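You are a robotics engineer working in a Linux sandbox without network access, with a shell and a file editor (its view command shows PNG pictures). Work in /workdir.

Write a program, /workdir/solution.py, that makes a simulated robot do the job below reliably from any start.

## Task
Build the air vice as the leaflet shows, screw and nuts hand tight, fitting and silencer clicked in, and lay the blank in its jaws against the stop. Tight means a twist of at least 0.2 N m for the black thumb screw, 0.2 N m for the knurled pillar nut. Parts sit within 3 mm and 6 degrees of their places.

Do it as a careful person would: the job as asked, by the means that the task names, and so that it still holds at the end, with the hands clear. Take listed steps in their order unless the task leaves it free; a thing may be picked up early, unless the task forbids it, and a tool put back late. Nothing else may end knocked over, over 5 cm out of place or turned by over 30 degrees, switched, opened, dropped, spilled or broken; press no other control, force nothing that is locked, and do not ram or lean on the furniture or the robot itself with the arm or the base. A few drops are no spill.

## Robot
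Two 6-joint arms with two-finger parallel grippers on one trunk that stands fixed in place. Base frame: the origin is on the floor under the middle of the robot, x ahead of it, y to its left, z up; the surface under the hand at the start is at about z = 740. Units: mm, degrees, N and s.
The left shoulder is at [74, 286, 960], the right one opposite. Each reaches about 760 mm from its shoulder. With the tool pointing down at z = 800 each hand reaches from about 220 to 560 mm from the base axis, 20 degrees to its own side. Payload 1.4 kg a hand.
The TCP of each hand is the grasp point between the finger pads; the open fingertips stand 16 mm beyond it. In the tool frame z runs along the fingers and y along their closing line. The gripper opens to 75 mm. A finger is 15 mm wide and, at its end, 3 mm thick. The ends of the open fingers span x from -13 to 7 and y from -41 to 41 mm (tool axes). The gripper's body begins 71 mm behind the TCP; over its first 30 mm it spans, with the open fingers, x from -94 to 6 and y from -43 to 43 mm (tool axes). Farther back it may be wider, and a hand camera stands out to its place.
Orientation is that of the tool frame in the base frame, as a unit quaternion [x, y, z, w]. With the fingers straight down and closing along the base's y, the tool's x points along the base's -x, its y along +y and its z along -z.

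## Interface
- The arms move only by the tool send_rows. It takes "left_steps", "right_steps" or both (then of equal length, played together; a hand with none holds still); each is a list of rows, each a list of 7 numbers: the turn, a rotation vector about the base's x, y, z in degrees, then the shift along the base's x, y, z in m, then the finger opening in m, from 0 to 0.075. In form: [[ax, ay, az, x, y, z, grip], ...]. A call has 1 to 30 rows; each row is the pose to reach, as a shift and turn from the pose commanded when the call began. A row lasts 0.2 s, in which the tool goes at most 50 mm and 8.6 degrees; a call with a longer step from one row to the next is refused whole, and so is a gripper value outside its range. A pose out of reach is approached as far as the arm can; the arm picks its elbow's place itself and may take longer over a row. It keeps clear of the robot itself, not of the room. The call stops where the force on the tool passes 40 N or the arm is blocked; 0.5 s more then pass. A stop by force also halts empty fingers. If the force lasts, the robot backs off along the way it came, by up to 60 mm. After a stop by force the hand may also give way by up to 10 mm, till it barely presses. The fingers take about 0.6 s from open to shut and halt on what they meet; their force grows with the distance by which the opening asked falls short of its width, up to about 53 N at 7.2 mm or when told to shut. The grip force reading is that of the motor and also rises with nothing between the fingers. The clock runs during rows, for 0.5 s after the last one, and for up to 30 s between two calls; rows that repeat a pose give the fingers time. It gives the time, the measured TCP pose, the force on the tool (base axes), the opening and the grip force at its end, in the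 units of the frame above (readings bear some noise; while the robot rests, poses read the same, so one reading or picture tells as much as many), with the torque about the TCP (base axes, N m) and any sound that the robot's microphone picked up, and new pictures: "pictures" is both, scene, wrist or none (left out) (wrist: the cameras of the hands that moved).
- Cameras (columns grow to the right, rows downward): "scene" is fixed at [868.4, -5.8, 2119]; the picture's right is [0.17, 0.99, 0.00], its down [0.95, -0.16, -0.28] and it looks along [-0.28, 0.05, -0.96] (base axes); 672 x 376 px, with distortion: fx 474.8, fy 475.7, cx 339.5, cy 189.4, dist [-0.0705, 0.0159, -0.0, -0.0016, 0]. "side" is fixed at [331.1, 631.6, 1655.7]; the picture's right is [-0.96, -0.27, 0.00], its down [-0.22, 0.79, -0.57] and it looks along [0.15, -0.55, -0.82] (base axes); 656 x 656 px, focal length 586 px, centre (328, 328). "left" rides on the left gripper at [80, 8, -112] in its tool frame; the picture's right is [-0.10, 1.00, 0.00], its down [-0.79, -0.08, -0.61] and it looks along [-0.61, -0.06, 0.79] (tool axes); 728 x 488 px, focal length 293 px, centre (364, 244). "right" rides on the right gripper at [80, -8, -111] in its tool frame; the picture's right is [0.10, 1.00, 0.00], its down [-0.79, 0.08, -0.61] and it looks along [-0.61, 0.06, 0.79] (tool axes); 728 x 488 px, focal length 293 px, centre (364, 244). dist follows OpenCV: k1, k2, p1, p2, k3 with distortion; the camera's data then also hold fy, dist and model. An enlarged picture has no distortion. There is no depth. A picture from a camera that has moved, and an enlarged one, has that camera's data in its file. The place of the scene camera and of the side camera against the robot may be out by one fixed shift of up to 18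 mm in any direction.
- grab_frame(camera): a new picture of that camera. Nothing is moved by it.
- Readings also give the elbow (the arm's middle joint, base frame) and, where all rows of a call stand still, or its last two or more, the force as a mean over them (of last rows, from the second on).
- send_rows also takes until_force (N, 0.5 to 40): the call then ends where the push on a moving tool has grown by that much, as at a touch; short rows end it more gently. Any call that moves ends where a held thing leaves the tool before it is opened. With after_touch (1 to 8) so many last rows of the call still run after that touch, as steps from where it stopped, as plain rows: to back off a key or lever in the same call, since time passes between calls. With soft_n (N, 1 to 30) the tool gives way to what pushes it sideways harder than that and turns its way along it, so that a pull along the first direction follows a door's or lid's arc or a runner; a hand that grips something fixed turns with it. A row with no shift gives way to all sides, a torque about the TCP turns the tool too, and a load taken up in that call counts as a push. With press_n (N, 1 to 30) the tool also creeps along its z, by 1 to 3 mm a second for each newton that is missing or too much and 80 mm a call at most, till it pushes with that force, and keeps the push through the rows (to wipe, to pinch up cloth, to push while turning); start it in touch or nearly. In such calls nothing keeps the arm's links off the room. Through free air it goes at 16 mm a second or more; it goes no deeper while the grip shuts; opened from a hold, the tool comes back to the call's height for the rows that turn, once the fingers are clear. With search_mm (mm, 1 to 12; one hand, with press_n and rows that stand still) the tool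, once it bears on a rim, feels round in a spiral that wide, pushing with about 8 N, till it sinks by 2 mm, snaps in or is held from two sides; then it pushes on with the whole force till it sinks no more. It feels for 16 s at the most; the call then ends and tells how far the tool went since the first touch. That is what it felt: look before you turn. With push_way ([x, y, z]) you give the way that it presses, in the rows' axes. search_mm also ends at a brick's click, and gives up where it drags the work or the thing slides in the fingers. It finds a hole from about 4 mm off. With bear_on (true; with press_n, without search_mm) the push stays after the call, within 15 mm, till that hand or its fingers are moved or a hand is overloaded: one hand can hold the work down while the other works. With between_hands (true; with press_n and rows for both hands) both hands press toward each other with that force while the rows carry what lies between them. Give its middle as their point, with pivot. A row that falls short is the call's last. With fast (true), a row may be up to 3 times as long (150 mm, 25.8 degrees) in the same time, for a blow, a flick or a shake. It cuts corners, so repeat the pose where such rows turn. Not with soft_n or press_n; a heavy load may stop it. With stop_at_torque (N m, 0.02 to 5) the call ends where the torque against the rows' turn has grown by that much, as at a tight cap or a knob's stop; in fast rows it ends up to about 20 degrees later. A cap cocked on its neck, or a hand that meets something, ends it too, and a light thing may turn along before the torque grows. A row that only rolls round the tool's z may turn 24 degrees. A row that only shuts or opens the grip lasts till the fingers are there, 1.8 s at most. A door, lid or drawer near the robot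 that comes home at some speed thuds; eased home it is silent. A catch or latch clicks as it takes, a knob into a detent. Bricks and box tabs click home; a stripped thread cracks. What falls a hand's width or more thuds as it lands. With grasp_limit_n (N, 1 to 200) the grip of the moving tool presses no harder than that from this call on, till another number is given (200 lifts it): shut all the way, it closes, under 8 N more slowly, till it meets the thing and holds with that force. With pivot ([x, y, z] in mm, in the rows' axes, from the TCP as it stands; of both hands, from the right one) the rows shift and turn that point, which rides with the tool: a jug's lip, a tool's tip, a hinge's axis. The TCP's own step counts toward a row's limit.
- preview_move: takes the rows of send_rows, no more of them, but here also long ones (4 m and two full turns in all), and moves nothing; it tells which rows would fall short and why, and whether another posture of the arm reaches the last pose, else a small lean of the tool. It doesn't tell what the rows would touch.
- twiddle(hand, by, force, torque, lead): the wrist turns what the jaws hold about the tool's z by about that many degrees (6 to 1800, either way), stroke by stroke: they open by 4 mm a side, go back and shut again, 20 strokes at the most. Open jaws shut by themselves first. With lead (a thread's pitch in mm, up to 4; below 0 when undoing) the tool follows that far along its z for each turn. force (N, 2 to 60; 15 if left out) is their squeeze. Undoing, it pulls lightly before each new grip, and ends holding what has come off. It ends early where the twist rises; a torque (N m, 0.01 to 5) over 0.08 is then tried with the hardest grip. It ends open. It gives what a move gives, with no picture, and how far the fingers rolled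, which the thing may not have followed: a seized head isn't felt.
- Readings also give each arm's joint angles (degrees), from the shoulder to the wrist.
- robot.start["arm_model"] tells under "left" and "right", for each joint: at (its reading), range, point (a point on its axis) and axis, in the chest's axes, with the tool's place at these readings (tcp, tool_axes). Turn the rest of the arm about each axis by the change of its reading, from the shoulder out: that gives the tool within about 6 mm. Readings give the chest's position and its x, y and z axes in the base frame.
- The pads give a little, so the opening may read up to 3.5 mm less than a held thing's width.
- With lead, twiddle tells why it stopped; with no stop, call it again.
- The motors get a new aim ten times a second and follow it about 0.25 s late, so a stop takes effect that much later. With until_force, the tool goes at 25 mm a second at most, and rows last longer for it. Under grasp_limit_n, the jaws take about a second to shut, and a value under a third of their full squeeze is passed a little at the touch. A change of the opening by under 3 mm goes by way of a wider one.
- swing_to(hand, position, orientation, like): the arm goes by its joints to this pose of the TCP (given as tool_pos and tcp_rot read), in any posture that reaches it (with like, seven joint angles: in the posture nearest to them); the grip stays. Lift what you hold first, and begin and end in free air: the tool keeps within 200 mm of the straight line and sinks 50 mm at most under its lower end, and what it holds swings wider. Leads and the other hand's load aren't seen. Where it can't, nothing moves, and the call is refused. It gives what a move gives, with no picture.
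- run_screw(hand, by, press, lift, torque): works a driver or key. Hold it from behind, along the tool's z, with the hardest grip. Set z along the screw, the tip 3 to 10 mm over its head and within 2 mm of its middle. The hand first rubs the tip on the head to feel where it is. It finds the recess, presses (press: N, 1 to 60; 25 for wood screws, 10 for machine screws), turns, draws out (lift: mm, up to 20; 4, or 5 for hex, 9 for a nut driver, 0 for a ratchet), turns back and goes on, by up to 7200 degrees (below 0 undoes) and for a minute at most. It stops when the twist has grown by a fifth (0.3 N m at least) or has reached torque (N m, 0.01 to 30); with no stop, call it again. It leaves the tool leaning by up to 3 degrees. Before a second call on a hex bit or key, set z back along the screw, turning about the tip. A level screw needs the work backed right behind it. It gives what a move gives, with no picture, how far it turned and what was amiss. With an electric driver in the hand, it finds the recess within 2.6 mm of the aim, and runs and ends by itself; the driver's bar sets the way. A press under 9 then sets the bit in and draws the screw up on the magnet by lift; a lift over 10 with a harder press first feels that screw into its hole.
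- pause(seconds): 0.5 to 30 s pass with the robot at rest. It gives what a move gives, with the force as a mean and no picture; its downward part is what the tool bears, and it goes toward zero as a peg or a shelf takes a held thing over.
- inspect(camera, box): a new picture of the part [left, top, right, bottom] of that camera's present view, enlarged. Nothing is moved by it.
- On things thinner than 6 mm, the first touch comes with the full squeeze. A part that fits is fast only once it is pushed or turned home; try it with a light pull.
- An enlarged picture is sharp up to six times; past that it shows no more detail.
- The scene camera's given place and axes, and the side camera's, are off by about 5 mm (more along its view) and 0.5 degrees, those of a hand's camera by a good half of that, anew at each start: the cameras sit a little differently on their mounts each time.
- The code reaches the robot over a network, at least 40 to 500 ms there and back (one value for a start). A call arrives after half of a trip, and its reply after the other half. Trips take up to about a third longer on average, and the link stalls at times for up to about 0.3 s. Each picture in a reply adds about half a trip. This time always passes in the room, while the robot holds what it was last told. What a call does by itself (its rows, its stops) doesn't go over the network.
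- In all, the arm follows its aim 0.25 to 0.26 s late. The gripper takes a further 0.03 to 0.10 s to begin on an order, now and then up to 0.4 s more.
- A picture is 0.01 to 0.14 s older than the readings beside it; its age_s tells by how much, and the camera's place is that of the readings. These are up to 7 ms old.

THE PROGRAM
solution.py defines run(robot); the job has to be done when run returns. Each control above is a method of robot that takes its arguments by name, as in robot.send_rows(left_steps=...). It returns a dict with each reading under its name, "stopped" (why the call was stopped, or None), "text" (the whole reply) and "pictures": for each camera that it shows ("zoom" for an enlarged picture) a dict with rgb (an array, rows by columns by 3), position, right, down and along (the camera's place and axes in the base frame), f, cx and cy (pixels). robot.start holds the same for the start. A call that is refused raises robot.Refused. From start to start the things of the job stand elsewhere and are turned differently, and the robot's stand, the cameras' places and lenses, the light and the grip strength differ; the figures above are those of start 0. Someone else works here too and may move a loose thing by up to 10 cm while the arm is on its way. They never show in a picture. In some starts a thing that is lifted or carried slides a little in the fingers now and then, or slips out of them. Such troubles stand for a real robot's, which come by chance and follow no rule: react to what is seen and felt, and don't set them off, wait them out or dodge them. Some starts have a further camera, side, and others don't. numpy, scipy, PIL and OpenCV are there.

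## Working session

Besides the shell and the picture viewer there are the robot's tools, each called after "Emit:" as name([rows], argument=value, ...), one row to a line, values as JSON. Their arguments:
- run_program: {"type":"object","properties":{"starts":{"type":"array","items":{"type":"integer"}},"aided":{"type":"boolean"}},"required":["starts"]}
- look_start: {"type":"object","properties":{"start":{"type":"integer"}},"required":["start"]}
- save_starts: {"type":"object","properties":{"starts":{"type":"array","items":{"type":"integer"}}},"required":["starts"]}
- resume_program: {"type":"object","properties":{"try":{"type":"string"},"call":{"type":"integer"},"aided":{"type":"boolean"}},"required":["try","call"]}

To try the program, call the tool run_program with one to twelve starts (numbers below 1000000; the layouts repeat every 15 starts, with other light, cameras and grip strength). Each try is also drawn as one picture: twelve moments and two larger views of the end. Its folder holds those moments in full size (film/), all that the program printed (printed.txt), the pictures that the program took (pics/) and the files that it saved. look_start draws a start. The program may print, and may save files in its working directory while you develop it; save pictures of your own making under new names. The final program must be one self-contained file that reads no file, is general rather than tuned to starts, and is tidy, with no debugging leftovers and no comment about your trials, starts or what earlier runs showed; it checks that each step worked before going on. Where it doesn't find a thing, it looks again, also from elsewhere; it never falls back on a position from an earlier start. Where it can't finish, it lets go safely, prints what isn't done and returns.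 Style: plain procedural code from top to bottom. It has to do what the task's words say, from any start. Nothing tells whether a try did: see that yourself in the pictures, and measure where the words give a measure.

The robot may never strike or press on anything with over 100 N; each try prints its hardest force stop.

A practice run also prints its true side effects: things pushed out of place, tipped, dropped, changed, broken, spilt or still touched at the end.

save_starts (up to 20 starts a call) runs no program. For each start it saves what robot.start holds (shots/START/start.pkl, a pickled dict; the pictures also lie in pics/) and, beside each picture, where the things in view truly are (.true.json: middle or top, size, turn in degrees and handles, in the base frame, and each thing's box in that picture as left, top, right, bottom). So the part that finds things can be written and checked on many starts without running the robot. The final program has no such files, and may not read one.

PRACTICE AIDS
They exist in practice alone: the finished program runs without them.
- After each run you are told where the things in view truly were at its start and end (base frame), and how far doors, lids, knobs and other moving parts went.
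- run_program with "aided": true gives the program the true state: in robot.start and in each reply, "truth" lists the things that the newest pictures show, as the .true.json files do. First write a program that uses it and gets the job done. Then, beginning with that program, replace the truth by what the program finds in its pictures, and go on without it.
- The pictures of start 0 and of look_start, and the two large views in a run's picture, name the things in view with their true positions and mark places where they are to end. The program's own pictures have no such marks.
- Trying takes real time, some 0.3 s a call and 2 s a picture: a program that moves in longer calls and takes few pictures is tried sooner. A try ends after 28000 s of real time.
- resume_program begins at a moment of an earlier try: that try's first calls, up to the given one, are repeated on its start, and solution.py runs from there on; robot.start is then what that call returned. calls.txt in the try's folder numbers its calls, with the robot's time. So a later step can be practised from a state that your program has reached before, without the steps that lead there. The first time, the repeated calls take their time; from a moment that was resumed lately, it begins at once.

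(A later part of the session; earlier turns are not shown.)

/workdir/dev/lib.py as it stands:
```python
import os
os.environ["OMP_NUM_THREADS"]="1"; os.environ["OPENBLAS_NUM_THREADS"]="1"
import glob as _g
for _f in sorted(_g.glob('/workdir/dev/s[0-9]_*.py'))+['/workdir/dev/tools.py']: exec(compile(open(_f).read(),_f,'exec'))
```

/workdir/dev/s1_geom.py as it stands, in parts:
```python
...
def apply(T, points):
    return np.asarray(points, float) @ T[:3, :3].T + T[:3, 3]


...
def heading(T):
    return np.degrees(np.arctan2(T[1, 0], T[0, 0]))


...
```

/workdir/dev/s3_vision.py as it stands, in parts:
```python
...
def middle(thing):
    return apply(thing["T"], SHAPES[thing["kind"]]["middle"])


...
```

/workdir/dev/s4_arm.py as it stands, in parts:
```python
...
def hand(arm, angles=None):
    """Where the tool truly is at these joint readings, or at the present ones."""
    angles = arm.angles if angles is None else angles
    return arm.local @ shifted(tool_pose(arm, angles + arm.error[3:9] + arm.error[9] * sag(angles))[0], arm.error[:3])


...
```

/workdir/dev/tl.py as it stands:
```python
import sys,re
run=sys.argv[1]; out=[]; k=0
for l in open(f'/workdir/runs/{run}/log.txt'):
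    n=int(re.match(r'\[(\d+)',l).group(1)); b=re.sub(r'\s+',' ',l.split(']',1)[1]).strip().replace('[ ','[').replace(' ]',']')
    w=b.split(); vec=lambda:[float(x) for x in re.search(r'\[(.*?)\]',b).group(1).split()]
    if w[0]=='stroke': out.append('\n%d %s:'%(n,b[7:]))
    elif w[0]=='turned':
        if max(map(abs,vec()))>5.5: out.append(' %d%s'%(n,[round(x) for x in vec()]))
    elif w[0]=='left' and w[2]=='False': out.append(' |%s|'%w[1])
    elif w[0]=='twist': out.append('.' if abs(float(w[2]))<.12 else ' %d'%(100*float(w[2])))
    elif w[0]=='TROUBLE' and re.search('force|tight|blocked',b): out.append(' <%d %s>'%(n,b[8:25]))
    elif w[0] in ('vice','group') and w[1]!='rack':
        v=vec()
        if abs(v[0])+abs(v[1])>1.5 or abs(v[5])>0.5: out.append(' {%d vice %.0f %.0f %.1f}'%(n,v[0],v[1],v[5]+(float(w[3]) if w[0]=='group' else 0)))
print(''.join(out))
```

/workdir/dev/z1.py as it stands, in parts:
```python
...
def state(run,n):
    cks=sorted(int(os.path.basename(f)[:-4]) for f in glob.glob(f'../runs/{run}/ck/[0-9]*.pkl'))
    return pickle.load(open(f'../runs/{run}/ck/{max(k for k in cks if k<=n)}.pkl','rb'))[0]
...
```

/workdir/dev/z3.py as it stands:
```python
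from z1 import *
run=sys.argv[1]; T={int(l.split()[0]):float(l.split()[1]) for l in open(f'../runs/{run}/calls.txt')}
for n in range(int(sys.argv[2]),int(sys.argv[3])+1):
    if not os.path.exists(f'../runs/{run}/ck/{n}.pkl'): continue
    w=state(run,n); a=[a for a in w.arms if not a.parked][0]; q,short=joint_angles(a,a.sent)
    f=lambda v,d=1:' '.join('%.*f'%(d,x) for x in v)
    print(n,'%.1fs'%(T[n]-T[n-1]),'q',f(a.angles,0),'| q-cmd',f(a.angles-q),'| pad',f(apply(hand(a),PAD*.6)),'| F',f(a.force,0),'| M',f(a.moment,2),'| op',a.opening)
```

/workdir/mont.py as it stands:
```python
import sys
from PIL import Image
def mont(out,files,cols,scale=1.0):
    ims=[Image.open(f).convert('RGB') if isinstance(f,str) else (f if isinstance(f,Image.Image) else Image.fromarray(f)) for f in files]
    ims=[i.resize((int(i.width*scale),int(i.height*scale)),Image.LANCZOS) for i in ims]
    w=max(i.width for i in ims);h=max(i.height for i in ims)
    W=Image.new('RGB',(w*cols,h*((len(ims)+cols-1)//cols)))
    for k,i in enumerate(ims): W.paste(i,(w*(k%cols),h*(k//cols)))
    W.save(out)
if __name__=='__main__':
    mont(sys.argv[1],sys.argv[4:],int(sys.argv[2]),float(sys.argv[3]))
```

```bash
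cd /workdir; ls runs/046_start19/o | grep -E "^0(86[5-9]|87[0-9]|88[0-9]|89[0-9])"; cd dev; python3 z3.py 046_start19 865 875; python3 z3.py 046_start19 888 895; sed -n '891,893p' ../runs/046_start19/calls.txt | cut -c1-300; cat tools.py
```

```text
0868_75_held.jpg
0868_76_held.jpg
0875_77_home.jpg
0875_78_home.jpg
0879_79_home.jpg
0879_80_home.jpg
0883_81_home.jpg
0885_82_closely.jpg
0890_83_closely.jpg
865 6.3s q -21 46 76 29 -10 -14 | q-cmd -0.0 0.3 0.3 0.5 0.2 -0.1 | pad 554.1 122.8 828.8 | F -1 -0 -0 | M 0.00 0.01 0.03 | op 10.9
869 3.9s q -22 47 76 27 -12 -14 | q-cmd 0.3 0.0 0.5 1.0 -0.7 0.4 | pad 552.7 122.2 817.8 | F -1 1 -1 | M 0.03 0.03 0.01 | op 10.9
870 1.7s q -22 48 78 26 -12 -14 | q-cmd 0.3 0.1 0.9 0.1 -0.6 0.4 | pad 549.4 122.5 805.0 | F -3 1 -1 | M 0.05 -0.02 -0.04 | op 10.9
871 1.8s q -21 48 78 26 -12 -14 | q-cmd 0.2 -0.0 -0.0 0.5 -0.4 0.2 | pad 549.5 126.4 805.0 | F -0 0 0 | M 0.06 -0.04 0.01 | op 30.0
872 2.2s q -22 45 74 33 -12 -14 | q-cmd -0.0 0.7 -0.3 0.2 0.0 -0.2 | pad 549.7 122.6 840.7 | F 4 -2 -1 | M -0.01 0.05 -0.02 | op 30.0
888 1.0s q -19 78 53 -18 13 70 | q-cmd 0.0 -0.3 0.1 -0.1 -0.2 0.1 | pad 738.7 62.9 782.9 | F -2 1 0 | M 0.05 -0.08 0.21 | op 0.0
889 2.6s q -19 76 55 -17 11 71 | q-cmd -0.1 4.7 0.0 -3.4 -2.0 0.5 | pad 735.0 70.8 785.9 | F 19 -7 -16 | M -0.05 -1.27 0.54 | op 0.0
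893 4.0s q 18 1 111 69 2 2 | q-cmd 2.4 1.2 5.8 -6.1 2.8 3.0 | pad 268.4 360.0 946.0 | F 5 0 1 | M -0.05 -0.09 -0.04 | op 0.0
891 2697.7 s send_rows
892 2699.1 s send_rows
893 2703.1 s send_rows
import pickle,sys,glob,json
sys.path.insert(0,'/workdir')
from mont import mont
np.set_printoptions(precision=2,suppress=True,linewidth=200)
def overlay(view,things,blockers=(),im=None,col=(0,255,0),s=1):
    if im is None: im=cv2.resize(view['image'],None,fx=s,fy=s,interpolation=cv2.INTER_CUBIC)
    P,_,_=visible_edges(view,things,blockers,4/s,5000)
    for u,v in (project(view,P)[0]+.5)*s-.5: cv2.circle(im,(int(round(u*8)),int(round(v*8))),6,col,-1,cv2.LINE_AA,3)
    return im
def truth(i):
    d={}
    for f in glob.glob(f'/workdir/shots/{i}/pics/*.true.json'):
        for t in json.load(open(f))['things']: d[(t['name'],tuple(t['centre']))]=t
    return [tthing(t) for t in d.values()]
KIND={'short dowel pin':'dowel','fixed jaw':'fixed','sliding jaw':'slider','keeper strip':'keeper','stepped soft jaw':'soft','air cylinder':'cylinder','rod guard':'guard','orange tipped stop pin':'pin','trial blank':'blank','black thumb screw':'screw','knurled pillar nut':'nut'}
def tthing(t):
    k=KIND[t['name']]; R=rz(t['yaw'])
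    return dict(kind=k,T=pose(R,np.array(t['centre'])-R@SHAPES[k]['middle']),tilt=t['tilt'])
def fit_dims(kind,obs,fixed=(),rounds=5,sig=1.5):
    # obs: list of dict(views,T,blockers,prior)
    f,d=PM[kind]; names=[n for n in d if n not in fixed]; d0=dict(d)
    for n in names: d[n]+=np.random.uniform(-.01,.01)
    for rd in range(rounds):
        SHAPES[kind]=f(**d); S0=SHAPES[kind]
        pert=[f(**{**d,n:d[n]+1e-5}) for n in names]
        n=len(names); A=np.zeros((n+6*len(obs),)*2); b=np.zeros(len(A)); rms=[]
        A[:n,:n]=np.eye(n)/sig**2; b[:n]=[(d0[k]-d[k])/sig**2 for k in names]
        for oi,o in enumerate(obs):
            sl=np.r_[np.arange(n),n+6*oi+np.arange(6)]; th=dict(kind=kind,T=o['T'])
            A[np.ix_(sl[n:],sl[n:])]+=np.linalg.inv(o.get('prior',spread(5,3)))*(30 if 'mean' in o else 1)
            if 'mean' in o: b[sl[n:]]-=30*np.linalg.inv(o['prior'])@pose_twist(o['T']@inv(o['mean']),o['mean'][:3,3])
            for v in o['views']:
                eye=v['T'][:3,3]; SHAPES[kind]=S0; P,D,_=outline(th,eye); dP=[]
                for S in pert: SHAPES[kind]=S; dP.append((outline(th,eye)[0]-P)/1e-5)
                SHAPES[kind]=S0
                at,z=project(v,P); k=(z>20)&(at>5).all(1)&(at<v['size']-6).all(1)&~hidden(P,eye,[th]+o.get('blockers',[]))
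                if k.sum()<5: continue
                P,D,z=P[k],D[k],z[k]; dP=np.array(dP)[:,k]; at,N=edge_normals(v,P,D)
                w=max(1.0,np.median(v['f']/z)*[1,.6,.35,.2,.1,.1,.1,.1][rd]); off,st=edges_across(v,at,N,min(2*w+1,9.9))
                W=st*np.exp(-.5*(off/w)**2); tot=W.sum(1); e=(W**2*off).sum(1)/((W**2).sum(1)+1e-12)
                push=(np.c_[N*v['f'],-((at-v['c'])*N).sum(1)]/z[:,None])@v['T'][:3,:3].T
                J=np.c_[(dP*push).sum(2).T,push,np.cross(P-o['T'][:3,3],push)]; tr=tot**2/(tot**2+.08)
                A[np.ix_(sl,sl)]+=J.T@(J*tr[:,None]); b[sl]+=J.T@(tr*e); rms.append((np.sqrt((tr*e*e).sum()/tr.sum()),tr.mean()))
        x=np.linalg.solve(A,b)
        for i,k in enumerate(names): d[k]+=x[i]
        for oi,o in enumerate(obs): o['T']=twist_pose(x[n+6*oi:n+6*oi+6],o['T'][:3,3])@o['T']
    SHAPES[kind]=f(**d); sd=np.sqrt(np.diag(np.linalg.inv(A)))
    print(kind,' '.join('%s=%.2f%s'%(k,d[k],'(%.1f)'%s if s>.1 else '') for k,s in zip(names,sd)),'| rms,found',np.mean(rms,0))
def save_dims(): json.dump({k:v[1] for k,v in PM.items()},open('/workdir/dev/dims.json','w'))
def tool(r,h): return pose(Rotation.from_quat(r[h+'_tcp_rot']).as_matrix(),r[h+'_tool_pos'])
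def rectify(v,T,ax,lim,at,s=5,g=10):
    # plane of frame T spanned by axes ax=(i,j); lim=(a0,a1,b0,b1); third coordinate = at
    a=np.arange(lim[0],lim[1],1/s); b=np.arange(lim[2],lim[3],1/s); P=np.full((len(b),len(a),3),float(at))
    P[...,ax[0]]=a[None]; P[...,ax[1]]=b[:,None]
    im=cv2.remap(v['image'],project(v,apply(T,P))[0].astype(np.float32),None,cv2.INTER_CUBIC); o=im.copy()
    for x in np.arange(np.ceil(lim[0]/g)*g,lim[1],g): u=int((x-lim[0])*s); cv2.line(o,(u,0),(u,len(b)),(255,255,0)); cv2.putText(im,'%g'%x,(u+1,10),0,.35,(255,255,255)); cv2.putText(o,'%g'%x,(u+1,10),0,.35,(255,255,255))
    for y in np.arange(np.ceil(lim[2]/g)*g,lim[3],g): u=int((y-lim[2])*s); cv2.line(o,(0,u),(len(a),u),(255,255,0)); cv2.putText(im,'%g'%y,(1,u-1),0,.35,(255,255,255)); cv2.putText(o,'%g'%y,(1,u-1),0,.35,(255,255,255))
    return cv2.addWeighted(im,.75,o,.25,0)
# ---- development tracing (not in the final program)
import time,os,copy
DEG=np.array([1,1,1,57.3,57.3,57.3]); _L={'n':0,'t':0,'pic':0,'t0':time.time()}
def trace(*a):
    if a[0]=='TROUBLE': LIMIT['troubles']-=1
    with open('log.txt','a') as f: print('[%d %.0fs %.0fr]'%(_L['n'],_L['t'],time.time()-_L['t0']),*[('%.2f'%x if isinstance(x,(float,np.floating)) else x) for x in a],file=f)
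def trace_view(name,view,things,blockers=()):
    os.makedirs('o',exist_ok=True); _L['pic']+=1
    cv2.imwrite('o/%04d_%d_%s.jpg'%(_L['n'],_L['pic'],name),(overlay(view,things,blockers) if things else view['image'])[...,::-1])
LIMIT=dict(real=3600,troubles=8)
class Cap(BaseException): pass
class Spy:
    def __init__(s,robot): s.r=robot; s.start=robot.start; s.Refused=robot.Refused; s.truth=None
    def __getattr__(s,k):
        def f(**kw):
            if time.time()-_L['t0']>LIMIT['real'] or LIMIT['troubles']<0: raise Cap()
            r=getattr(s.r,k)(**kw); _L['n']+=1; _L['t']=r.get('time_s',_L['t'])
            if r.get('truth'): s.truth=r['truth']
            if r.get('stopped'): trace('STOPPED',r['stopped'])
            for l in r.get('text','').split('\n'):
                if l and k in ('send_rows','swing_to') and not l.startswith(('left','right','stop','time_s','chest','truth')): trace('TEXT',l[:300])
            return r
        return f
def checkpoint(world,name,say=True):
    os.makedirs('ck',exist_ok=True)
    if not os.path.exists('ck/start.pkl'): pickle.dump(world.robot.start,open('ck/start.pkl','wb'))
    w=copy.copy(world); w.robot=None; w.grasps={}; w.top=None; pickle.dump((w,dict(_L)),open('ck/%d.pkl'%_L['n'],'wb'))
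    if say: trace('CHECKPOINT',name)
def restore(robot,path,n=None):
    if n is None: world,L,start=pickle.load(open(path,'rb'))
    else: (world,L),start=(pickle.load(open(f'/workdir/runs/{path}/ck/{k}.pkl','rb')) for k in (n,'start'))
    _L.update(n=L['n'],t=L['t']); world.robot=robot; robot.start=start; world.grasps={}; world.clicked=False; world.ghosts=getattr(world,"ghosts",[]); world.barren=getattr(world,"barren",[]); [vars(a).setdefault("failures",[]) for a in world.arms]
    if not of_kind(world.things,'beam'): world.things.append(dict(kind='beam',T=pose(p=(10.5,4,0))))
    return world
_drive=drive
def drive(world,*a,**k):
    r=_drive(world,*a,**k); checkpoint(world,'',False); return r
def true_of(world,name):
    t=world.robot.truth or []
    return [(x['centre'],x['yaw'],x['tilt']) for x in (t if isinstance(t,list) else t['things']) if name in x['name']]
```

```bash
cd /workdir; python3 mont.py v/m.png 3 0.8 runs/046_start19/o/0868_75_held.jpg runs/046_start19/o/0868_76_held.jpg runs/046_start19/o/0875_78_home.jpg runs/046_start19/o/0883_81_home.jpg runs/046_start19/o/0885_82_closely.jpg runs/046_start19/o/0890_83_closely.jpg; ls runs/046_start19 runs/046_start19/film; W=400 dev/G 046_start19 887 893
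```

```text
runs/046_start19:
calls.txt
ck
film
film.png
log.txt
o
pics
printed.txt
solution.py

runs/046_start19/film:
00_0s.png
01_90s.png
02_272s.png
03_529s.png
04_968s.png
05_1331s.png
06_2032s.png
07_2705s.png
08_3165s.png
09_3466s.png
10_3997s.png
11_4468s.png
887 nudged [-20.48 -6.27 0.73] [3.1 -0.3 -0.4]
890 closely guard 0.86 118 [-1.54 -0.31 5.2 0.24 -0.01 1.69]
890 nudge guard left 30.19 [-14. 23. 0.] [-19. 87. 37. -11. 2. -85.] 65.00 [21. -35. 17.]
892 STOPPED stopped in row 4 (left hand): the force on the tool passed its limit at 40 N (the readings are from after the stop); the commanded pose is now the measured one
892 TROUBLE stopped in row 4 (left hand): the force on the tool passed its limit at 40 N (the readings are from after the stop); the commanded pose is now the measured one
```

View /workdir/v/m.png

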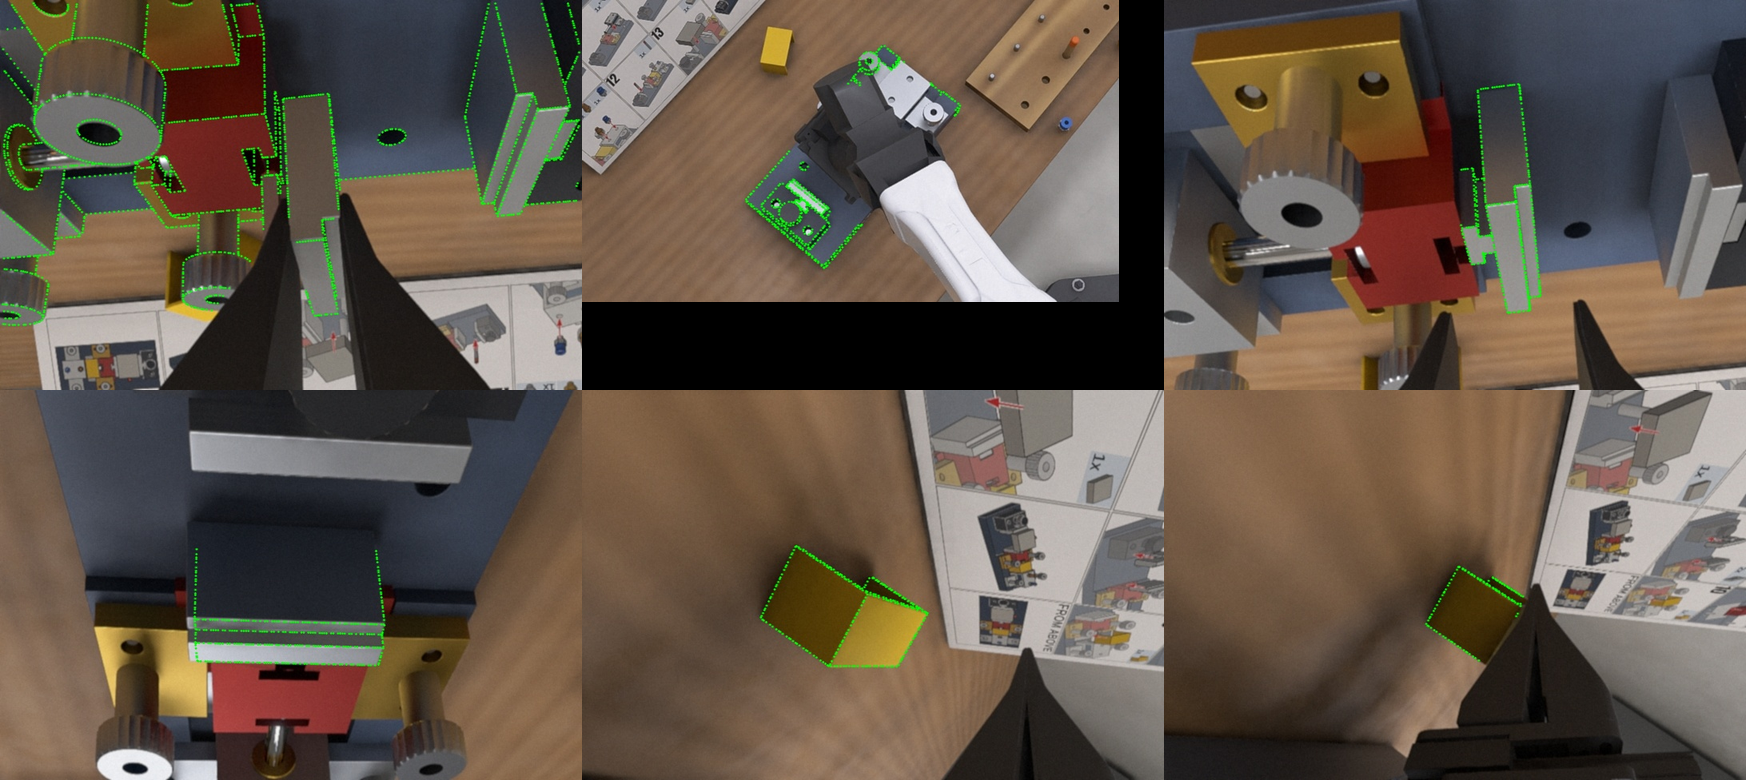

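```bash
cd /workdir/dev; cat z1.py | head -40; python3 - <<'E'
exec(open('z1.py').read())
for n in (886,887,888,889):
    w=state('046_start19',n)
    w=w[0] if isinstance(w,tuple) else w
    a=w.arms[0]; T=hand(a); print(n,'tcp',T[:3,3],'cam',apply(T,(87,0,-118)),'wrist',apply(T,(-44,0,-180)), a.angles)
for t in w.things:
    if t['kind'] in('nut','cylinder','guard','leaflet','soft'): print(t['kind'],middle(t), t['T'][:3,3], heading(t['T']))
E
```

```text
from lib import *
import re
from PIL import Image
def load_view(run,n,T):
    calls=[int(l.split()[0]) for l in open(f'../runs/{run}/calls.txt') if l.split()[-1] in ('inspect','grab_frame')]
    files=sorted(glob.glob(f'../runs/{run}/pics/*.png'),key=lambda f:int(os.path.basename(f).split('_')[0]))
    f=[files[calls.index(n)-len(calls)]]
    j=json.load(open(f[0][:-4]+'.json')); j['rgb']=np.array(Image.open(f[0]).convert('RGB'))
    return dict(make_view(j),T=T)
def state(run,n):
    cks=sorted(int(os.path.basename(f)[:-4]) for f in glob.glob(f'../runs/{run}/ck/[0-9]*.pkl'))
    return pickle.load(open(f'../runs/{run}/ck/{max(k for k in cks if k<=n)}.pkl','rb'))[0]
if __name__=='__main__':
  for run in sys.argv[1:]:
    for l in open(f'../runs/{run}/log.txt'):
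        m=re.match(r'\[(\d+) .*?\] closely (\w+) (\S+) \d+ \[(.*?)\]',l)
        if not m: continue
        n=int(m[1]); w=state(run,n); arm=[a for a in w.arms if not a.parked][0]
        th=min(of_kind(w.things,m[2]),key=lambda t:np.linalg.norm(middle(t)-hand(arm)[:3,3]))
        v=load_view(run,n,hand(arm)@arm.camera)
        if v is None: continue
        r=search([th],[v],solids(w,th),spread((4,4,6),(.5,.5,2)),middle(th),16)
        sd=np.sqrt(np.diag(np.linalg.inv(r['known']+np.linalg.inv(spread((4,4,6),(.5,.5,2))))))[2]
        print(run[-2:],n,arm.name[0],m[2][:5],'%.2f>%.2f'%(float(m[3]),r['support']),'z %.1f>%.1f(%.1f)'%(float(m[4].split()[2]),pose_twist(r['X'],middle(th))[2],sd),middle(th)[:2].round().astype(int),arm.angles[1:4].round().astype(int))
886 tcp [753.64  70.69 783.06] cam [695.94 205.05 793.52] wrist [608.04 130.11 881.06] [-17.08  85.7   34.29  -5.01  16.88  71.52]
887 tcp [733.25  64.25 784.43] cam [670.83 196.68 792.  ] wrist [582.16 119.24 876.53] [-18.86  77.97  52.5  -17.9   13.39  70.3 ]
888 tcp [734.09  65.93 785.31] cam [671.11 198.1  792.86] wrist [582.44 120.17 876.94] [-18.76  77.9   52.58 -18.06  13.21  70.39]
889 tcp [730.33  73.61 788.45] cam [663.82 203.66 800.9 ] wrist [578.73 120.82 883.98] [-18.77  75.72  55.12 -16.89  11.19  70.9 ]
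leaflet [927.27 111.51 880.23] [811.32 110.94 741.01] -0.5507815109198072
guard [728.55  44.88 757.96] [728.47  44.7  739.81] -150.46549100454445
cylinder [574.94  25.46 783.37] [575.     1.44 762.39] -90.38355844614217
nut [627.67  80.22 796.2 ] [627.67  80.22 777.7 ] -0.1587600833561812
nut [626.98   1.13 796.21] [626.98   1.13 777.71] -0.14072431191843532
nut [523.68  81.13 796.2 ] [523.68  81.13 777.7 ] -0.039788384139594284
nut [522.99   2.04 796.2 ] [522.99   2.04 777.7 ] -0.07026712885685553
soft [576.83 184.17 781.59] [576.91 185.09 761.57] -89.83093027955935
soft [574.81 113.53 776.38] [575.29 111.2  756.49] 91.18199759503621
```

View /workdir/runs/046_start19/film/07_2705s.png

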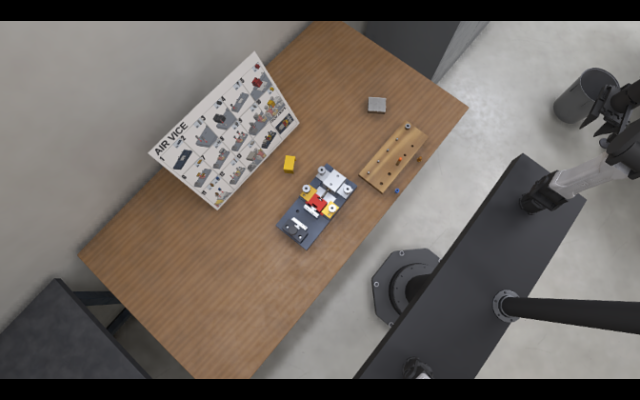

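```bash
cd /workdir; W=110 dev/G 046_start19 1009 1141 bear alight vice | cut -c1-130 | awk 'NR<28 || (NR>52 && NR<125)'
```

```text
1009 HOME? guard 0.74 264 [-0.96 -1.56 -0.19 0.02 0.03 0.96]
1009 DONE guard
1009 plan silencer right pick 0.36 direct 0.71 0.36 via 1000.00 tilt 49.96 J3 141.52
1014 closely silencer 0.77 140 [-1.22 1.12 1.44 0.36 1.07 0.39]
1016 gripped 12.50 [-0.18 0.75 0.26 -0.1 -0.21 0.13]
1017 site True 0.72 [566. 25. 796.] gap 9
1021 held silencer 0.69 103 [1.22 -0.38 -1.03 -0.28 -0.01 0.33]
1022 peck 0 [-0.4 0.7 9.5] early 0
1023 height 9.65 of 8
1024 peck 1 [-0.8 0.6 9.5] early 0
1025 height 10.01 of 8
1026 peck 2 [-0.4 0.8 9.4] early 0
1027 height 9.20 of 8
1028 peck 3 [-1.1 -0. 9.6] early 0
1029 height 10.00 of 8
1033 held silencer 0.71 100 [0.03 0.06 -0.06 0.13 -0.22 -0.16]
1034 peck 4 [0.5 0.2 9.1] early 0
1035 height 9.55 of 8
1036 peck 5 [0.6 1.9 9.2] early 0
1037 height 9.46 of 8
1038 peck 6 [-1.8 -0.1 9.6] early 0
1039 height 10.13 of 8
1040 peck 7 [2.2 -1.4 8.5] early 0
1041 height 9.08 of 8
1045 held silencer 0.71 100 [-0.06 -0.02 0.08 -0.06 0.09 0.06]
1046 peck 8 [-0.6 2.2 9.3] early 0
1047 height 9.41 of 8
1077 site False 0.36 [446. -100. 746.] gap 9
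1080 rack 0.93 872 [-0.81 0.38 2.09 0.85 0.82 0.06]
1080 held silencer 0.71 100 [0.16 0.1 -0.08 0. -0.51 -0.08]
1081 peck 0 [-1.2 1. 9.2] early 0
1082 height 10.31 of 8
1083 peck 1 [-0. 0.6 9.] early 0
1084 height 10.22 of 8
1085 peck 2 [0.6 0.7 9.] early 0
1086 height 10.17 of 8
1087 peck 3 [-1.1 0.8 9.] early 0
1088 height 10.71 of 8
1091 rack 0.94 882 [-0.05 0.34 0.07 0.13 -0.02 0.01]
1091 held silencer 0.72 100 [-0.03 0.07 0.06 0.09 0.29 -0.2]
1092 peck 4 [0.9 -1.4 9.] early 0
1093 height 10.44 of 8
1094 peck 5 [1.3 0.8 8.9] early 0
1095 height 9.82 of 8
1096 peck 6 [-0.6 0. 9.] early 0
1097 height 9.59 of 8
1098 peck 7 [1.7 -0.7 8.7] early 0
1099 height 9.73 of 8
1102 rack 0.93 885 [0.13 -0.01 -0.12 -0.04 0.02 -0.01]
1102 held silencer 0.72 100 [0.04 0.03 -0.07 0.01 -0.17 -0.09]
1103 peck 8 [-0.9 2.2 9.2] early 0
1104 height 10.16 of 8
1105 peck 9 [-1.6 -1.8 5.3] early 0
1106 height 2.21 of 8
1107 height 1.74 of 8
1108 height 1.93 of 8
1109 height 3.15 of 8
1123 group base 0.83 0 [0.03 -0.21 -0. -0. 0. -0.08]
1123 group rack 0.98 0 [0.1 -0.02 0. 0. 0. -0.04]
1123 plan silencer left pick 0.18 direct 0.36 0.36 via 1000.00 tilt 34.97 J3 73.71
1126 closely silencer 0.68 85 [4.65 -2.45 1.3 -0.08 -0.07 0.]
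1128 gripped 10.50 [-3.3 -0.49 -0.21 0.12 -0.71 -0.01]
1129 site True 0.38 [565. 25. 796.] gap 9
1133 held silencer 0.75 116 [5.32 0.06 -7.64 2.03 -3.46 -1.17]
1134 peck 0 [0.4 0.5 7.6] early 0
1135 TEXT heard: snap
1135 height 1.37 of 8
1140 HOME? silencer 0.60 114 [0.68 1.06 0.53 -1.48 0.94 -0.03]
1140 DONE silencer
1140 plan fitting right pick 0.29 direct 0.59 0.59 via 1000.00 tilt 44.36 J3 124.94
```

```bash
cd /workdir; dev/S 046_start26 046_start16 046_start25; cd dev; for r in 16 19 25 26; do python3 tl.py 046_start$r | cut -c1-260; done; grep -n "def drum" -A6 s1_geom.py
```

```text
== 046_start26
68 dowel;85 dowel;105 fixed;114 T r held thing left tool; comm;183 T screw is not to be seen at its p;282 screw;332 slider;352 keeper;370 keeper;389 cylinder;449 nut;510 nut;513 T fingers have landed on something;596 nut;668 nut;684 soft;712 soft;732 guard;763 silencer;765 T fitting is not where it was;813 fitting;830 pin;847 blank;
== 046_start16
69 dowel;93 dowel;115 fixed;243 screw;259 slider;276 keeper;306 keeper;350 cylinder;522 nut;642 nut;733 nut;840 nut;869 soft;899 soft;935 guard;956 silencer;974 fitting;994 pin;1049 blank;
== 046_start25
55 dowel;72 dowel;89 fixed;191 screw;207 slider;226 keeper;253 keeper;324 cylinder;446 nut;559 nut;628 nut;699 nut;733 soft;765 soft;796 guard;834 silencer;850 fitting;867 pin;898 blank;

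155 left 120 tilt 45.00 44 7.50:.... 27 43 35 25 35 35 55 |-0.17|
366 left 45 tilt 55.00 43 7.50:... 12 27 44 48 |-0.12|
541 right 80 tilt 55.00 38.00 7.50:....... 22 34 28 25 28 36 38 46 |-0.21|
658 left 110 tilt 35.00 43 7.50:..... 15 28 44 42 |-0.12|
752 right 130 tilt 40.00 34.00 7.50:... 13... 14 26 |-0.14| 33 28 28 25 54 45 |-0.28|

148 left 130 tilt 40.00 44 7.50:..... 14 17 36 39 43 |-0.12|
375 left 60 tilt 45.00 43 7.50:.... 13 41 38 48 |-0.10|
512 left 70 tilt 50.00 38.00 7.50: 547[-1, 1, -6]..... 15. 26 44 43 |-0.19|
639 left 130 tilt 30.00 43 7.50:....... 13 13 40 44 |-0.19|
743 left 125 tilt 45.00 34.00 7.50:.... 20 33 22. 37 34 25 25 |-0.26| 15 33 28 14 28 56 46 |-0.45| <892 stopped in row 4 > {904 vice -12 5 1.8}

125 left 125 tilt 30.00 44 7.50:... 15 37 39 47 |-0.10|
343 left 75 tilt 40.00 43 7.50:.... 12. 16 26 36 41 43 |-0.17|
462 left 80 tilt 45.00 38.00 7.50:...... 12 13 30 41 42 |-0.16|
578 left 210 tilt 10.00 43 7.50:.... 14 34 43 32 32 33 48 |-0.14|
647 left 220 tilt 10.00 34.00 7.50:...... 19 25 21 |-0.26| 38 43 |-0.31|

236 left 220 tilt 0.00 44 7.50:.... 30 46 50 |-0.10|
405 right 220 tilt 0.00 43 7.50:.... 24 33 37 44 |-0.14|
466 right 220 tilt 0.00 34.00 7.50:.... 15 32 42 45 |-0.14|
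551 right 220 tilt 0.00 43 7.50:.... 15 15 32 44 54 |-0.19|
624 right 220 tilt 0.00 38.00 7.50:.... 15 26 39 43 |-0.16|
176:def drum(radius, z0, z1, x=0):
177-    return np.vstack([ring_points(pose(p=(x, 0, 0)), radius, z, 12)[0] for z in (z0, z1)])
178-
179-
180-def block(x0, x1, y0, y1, z0, z1):
181-    return list(itertools.product((x0, x1), (y0, y1), (z0, z1)))
182-
```

```bash
cd /workdir; python3 mont.py v/m.png 2 1.0 runs/046_start19/o/1014_*closely.jpg $(ls runs/046_start19/o/1021_*held.jpg | head -1) $(ls runs/046_start19/o/1080_*held.jpg | head -1) $(ls runs/046_start19/o/1133_*held.jpg | head -1); W=130 dev/G 046_start19 1017 1022;  W=130 dev/G 046_start19 1129 1134
```

```text
1017 site True 0.72 [566. 25. 796.] gap 9
1018 alight [-1.6 -1. -0.4 -0.1 0. -0.2] J3 65 True
1020 vice 0.82 411 [-0.07 0.28 -0. -0. 0. -0.02]
1021 bearings right 0.80 437 [0.31 0.38 0.2 -0.03 -0.22 -0.09] [-37.16 -2.2 0.3 -0.97 -0.35 -1.17 -4.53 -0.13 1.43 0.33]
1021 held silencer 0.69 103 [1.22 -0.38 -1.03 -0.28 -0.01 0.33]
1022 alight [0.5 0.3 3.5 0.1 -0.5 -0.1] J3 66 False
1022 peck 0 [-0.4 0.7 9.5] early 0
1129 site True 0.38 [565. 25. 796.] gap 9
1130 alight [-0.7 0.8 -1.3 0.2 -0. 0.1] J3 64 True
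1132 vice 0.83 309 [-0.08 0.13 -0. -0. 0. 0.03]
1133 bearings left 0.73 631 [0.11 0.1 -0.31 0.13 -0.19 -0.07] [-5.33 -0.2 2.94 -0.35 -0.46 -0.32 0.5 -0.13 -4.2 0.45]
1133 held silencer 0.75 116 [5.32 0.06 -7.64 2.03 -3.46 -1.17]
1134 alight [0.5 -0.2 1.6 -0.4 -0.2 0.] J3 52 False
1134 peck 0 [0.4 0.5 7.6] early 0
```

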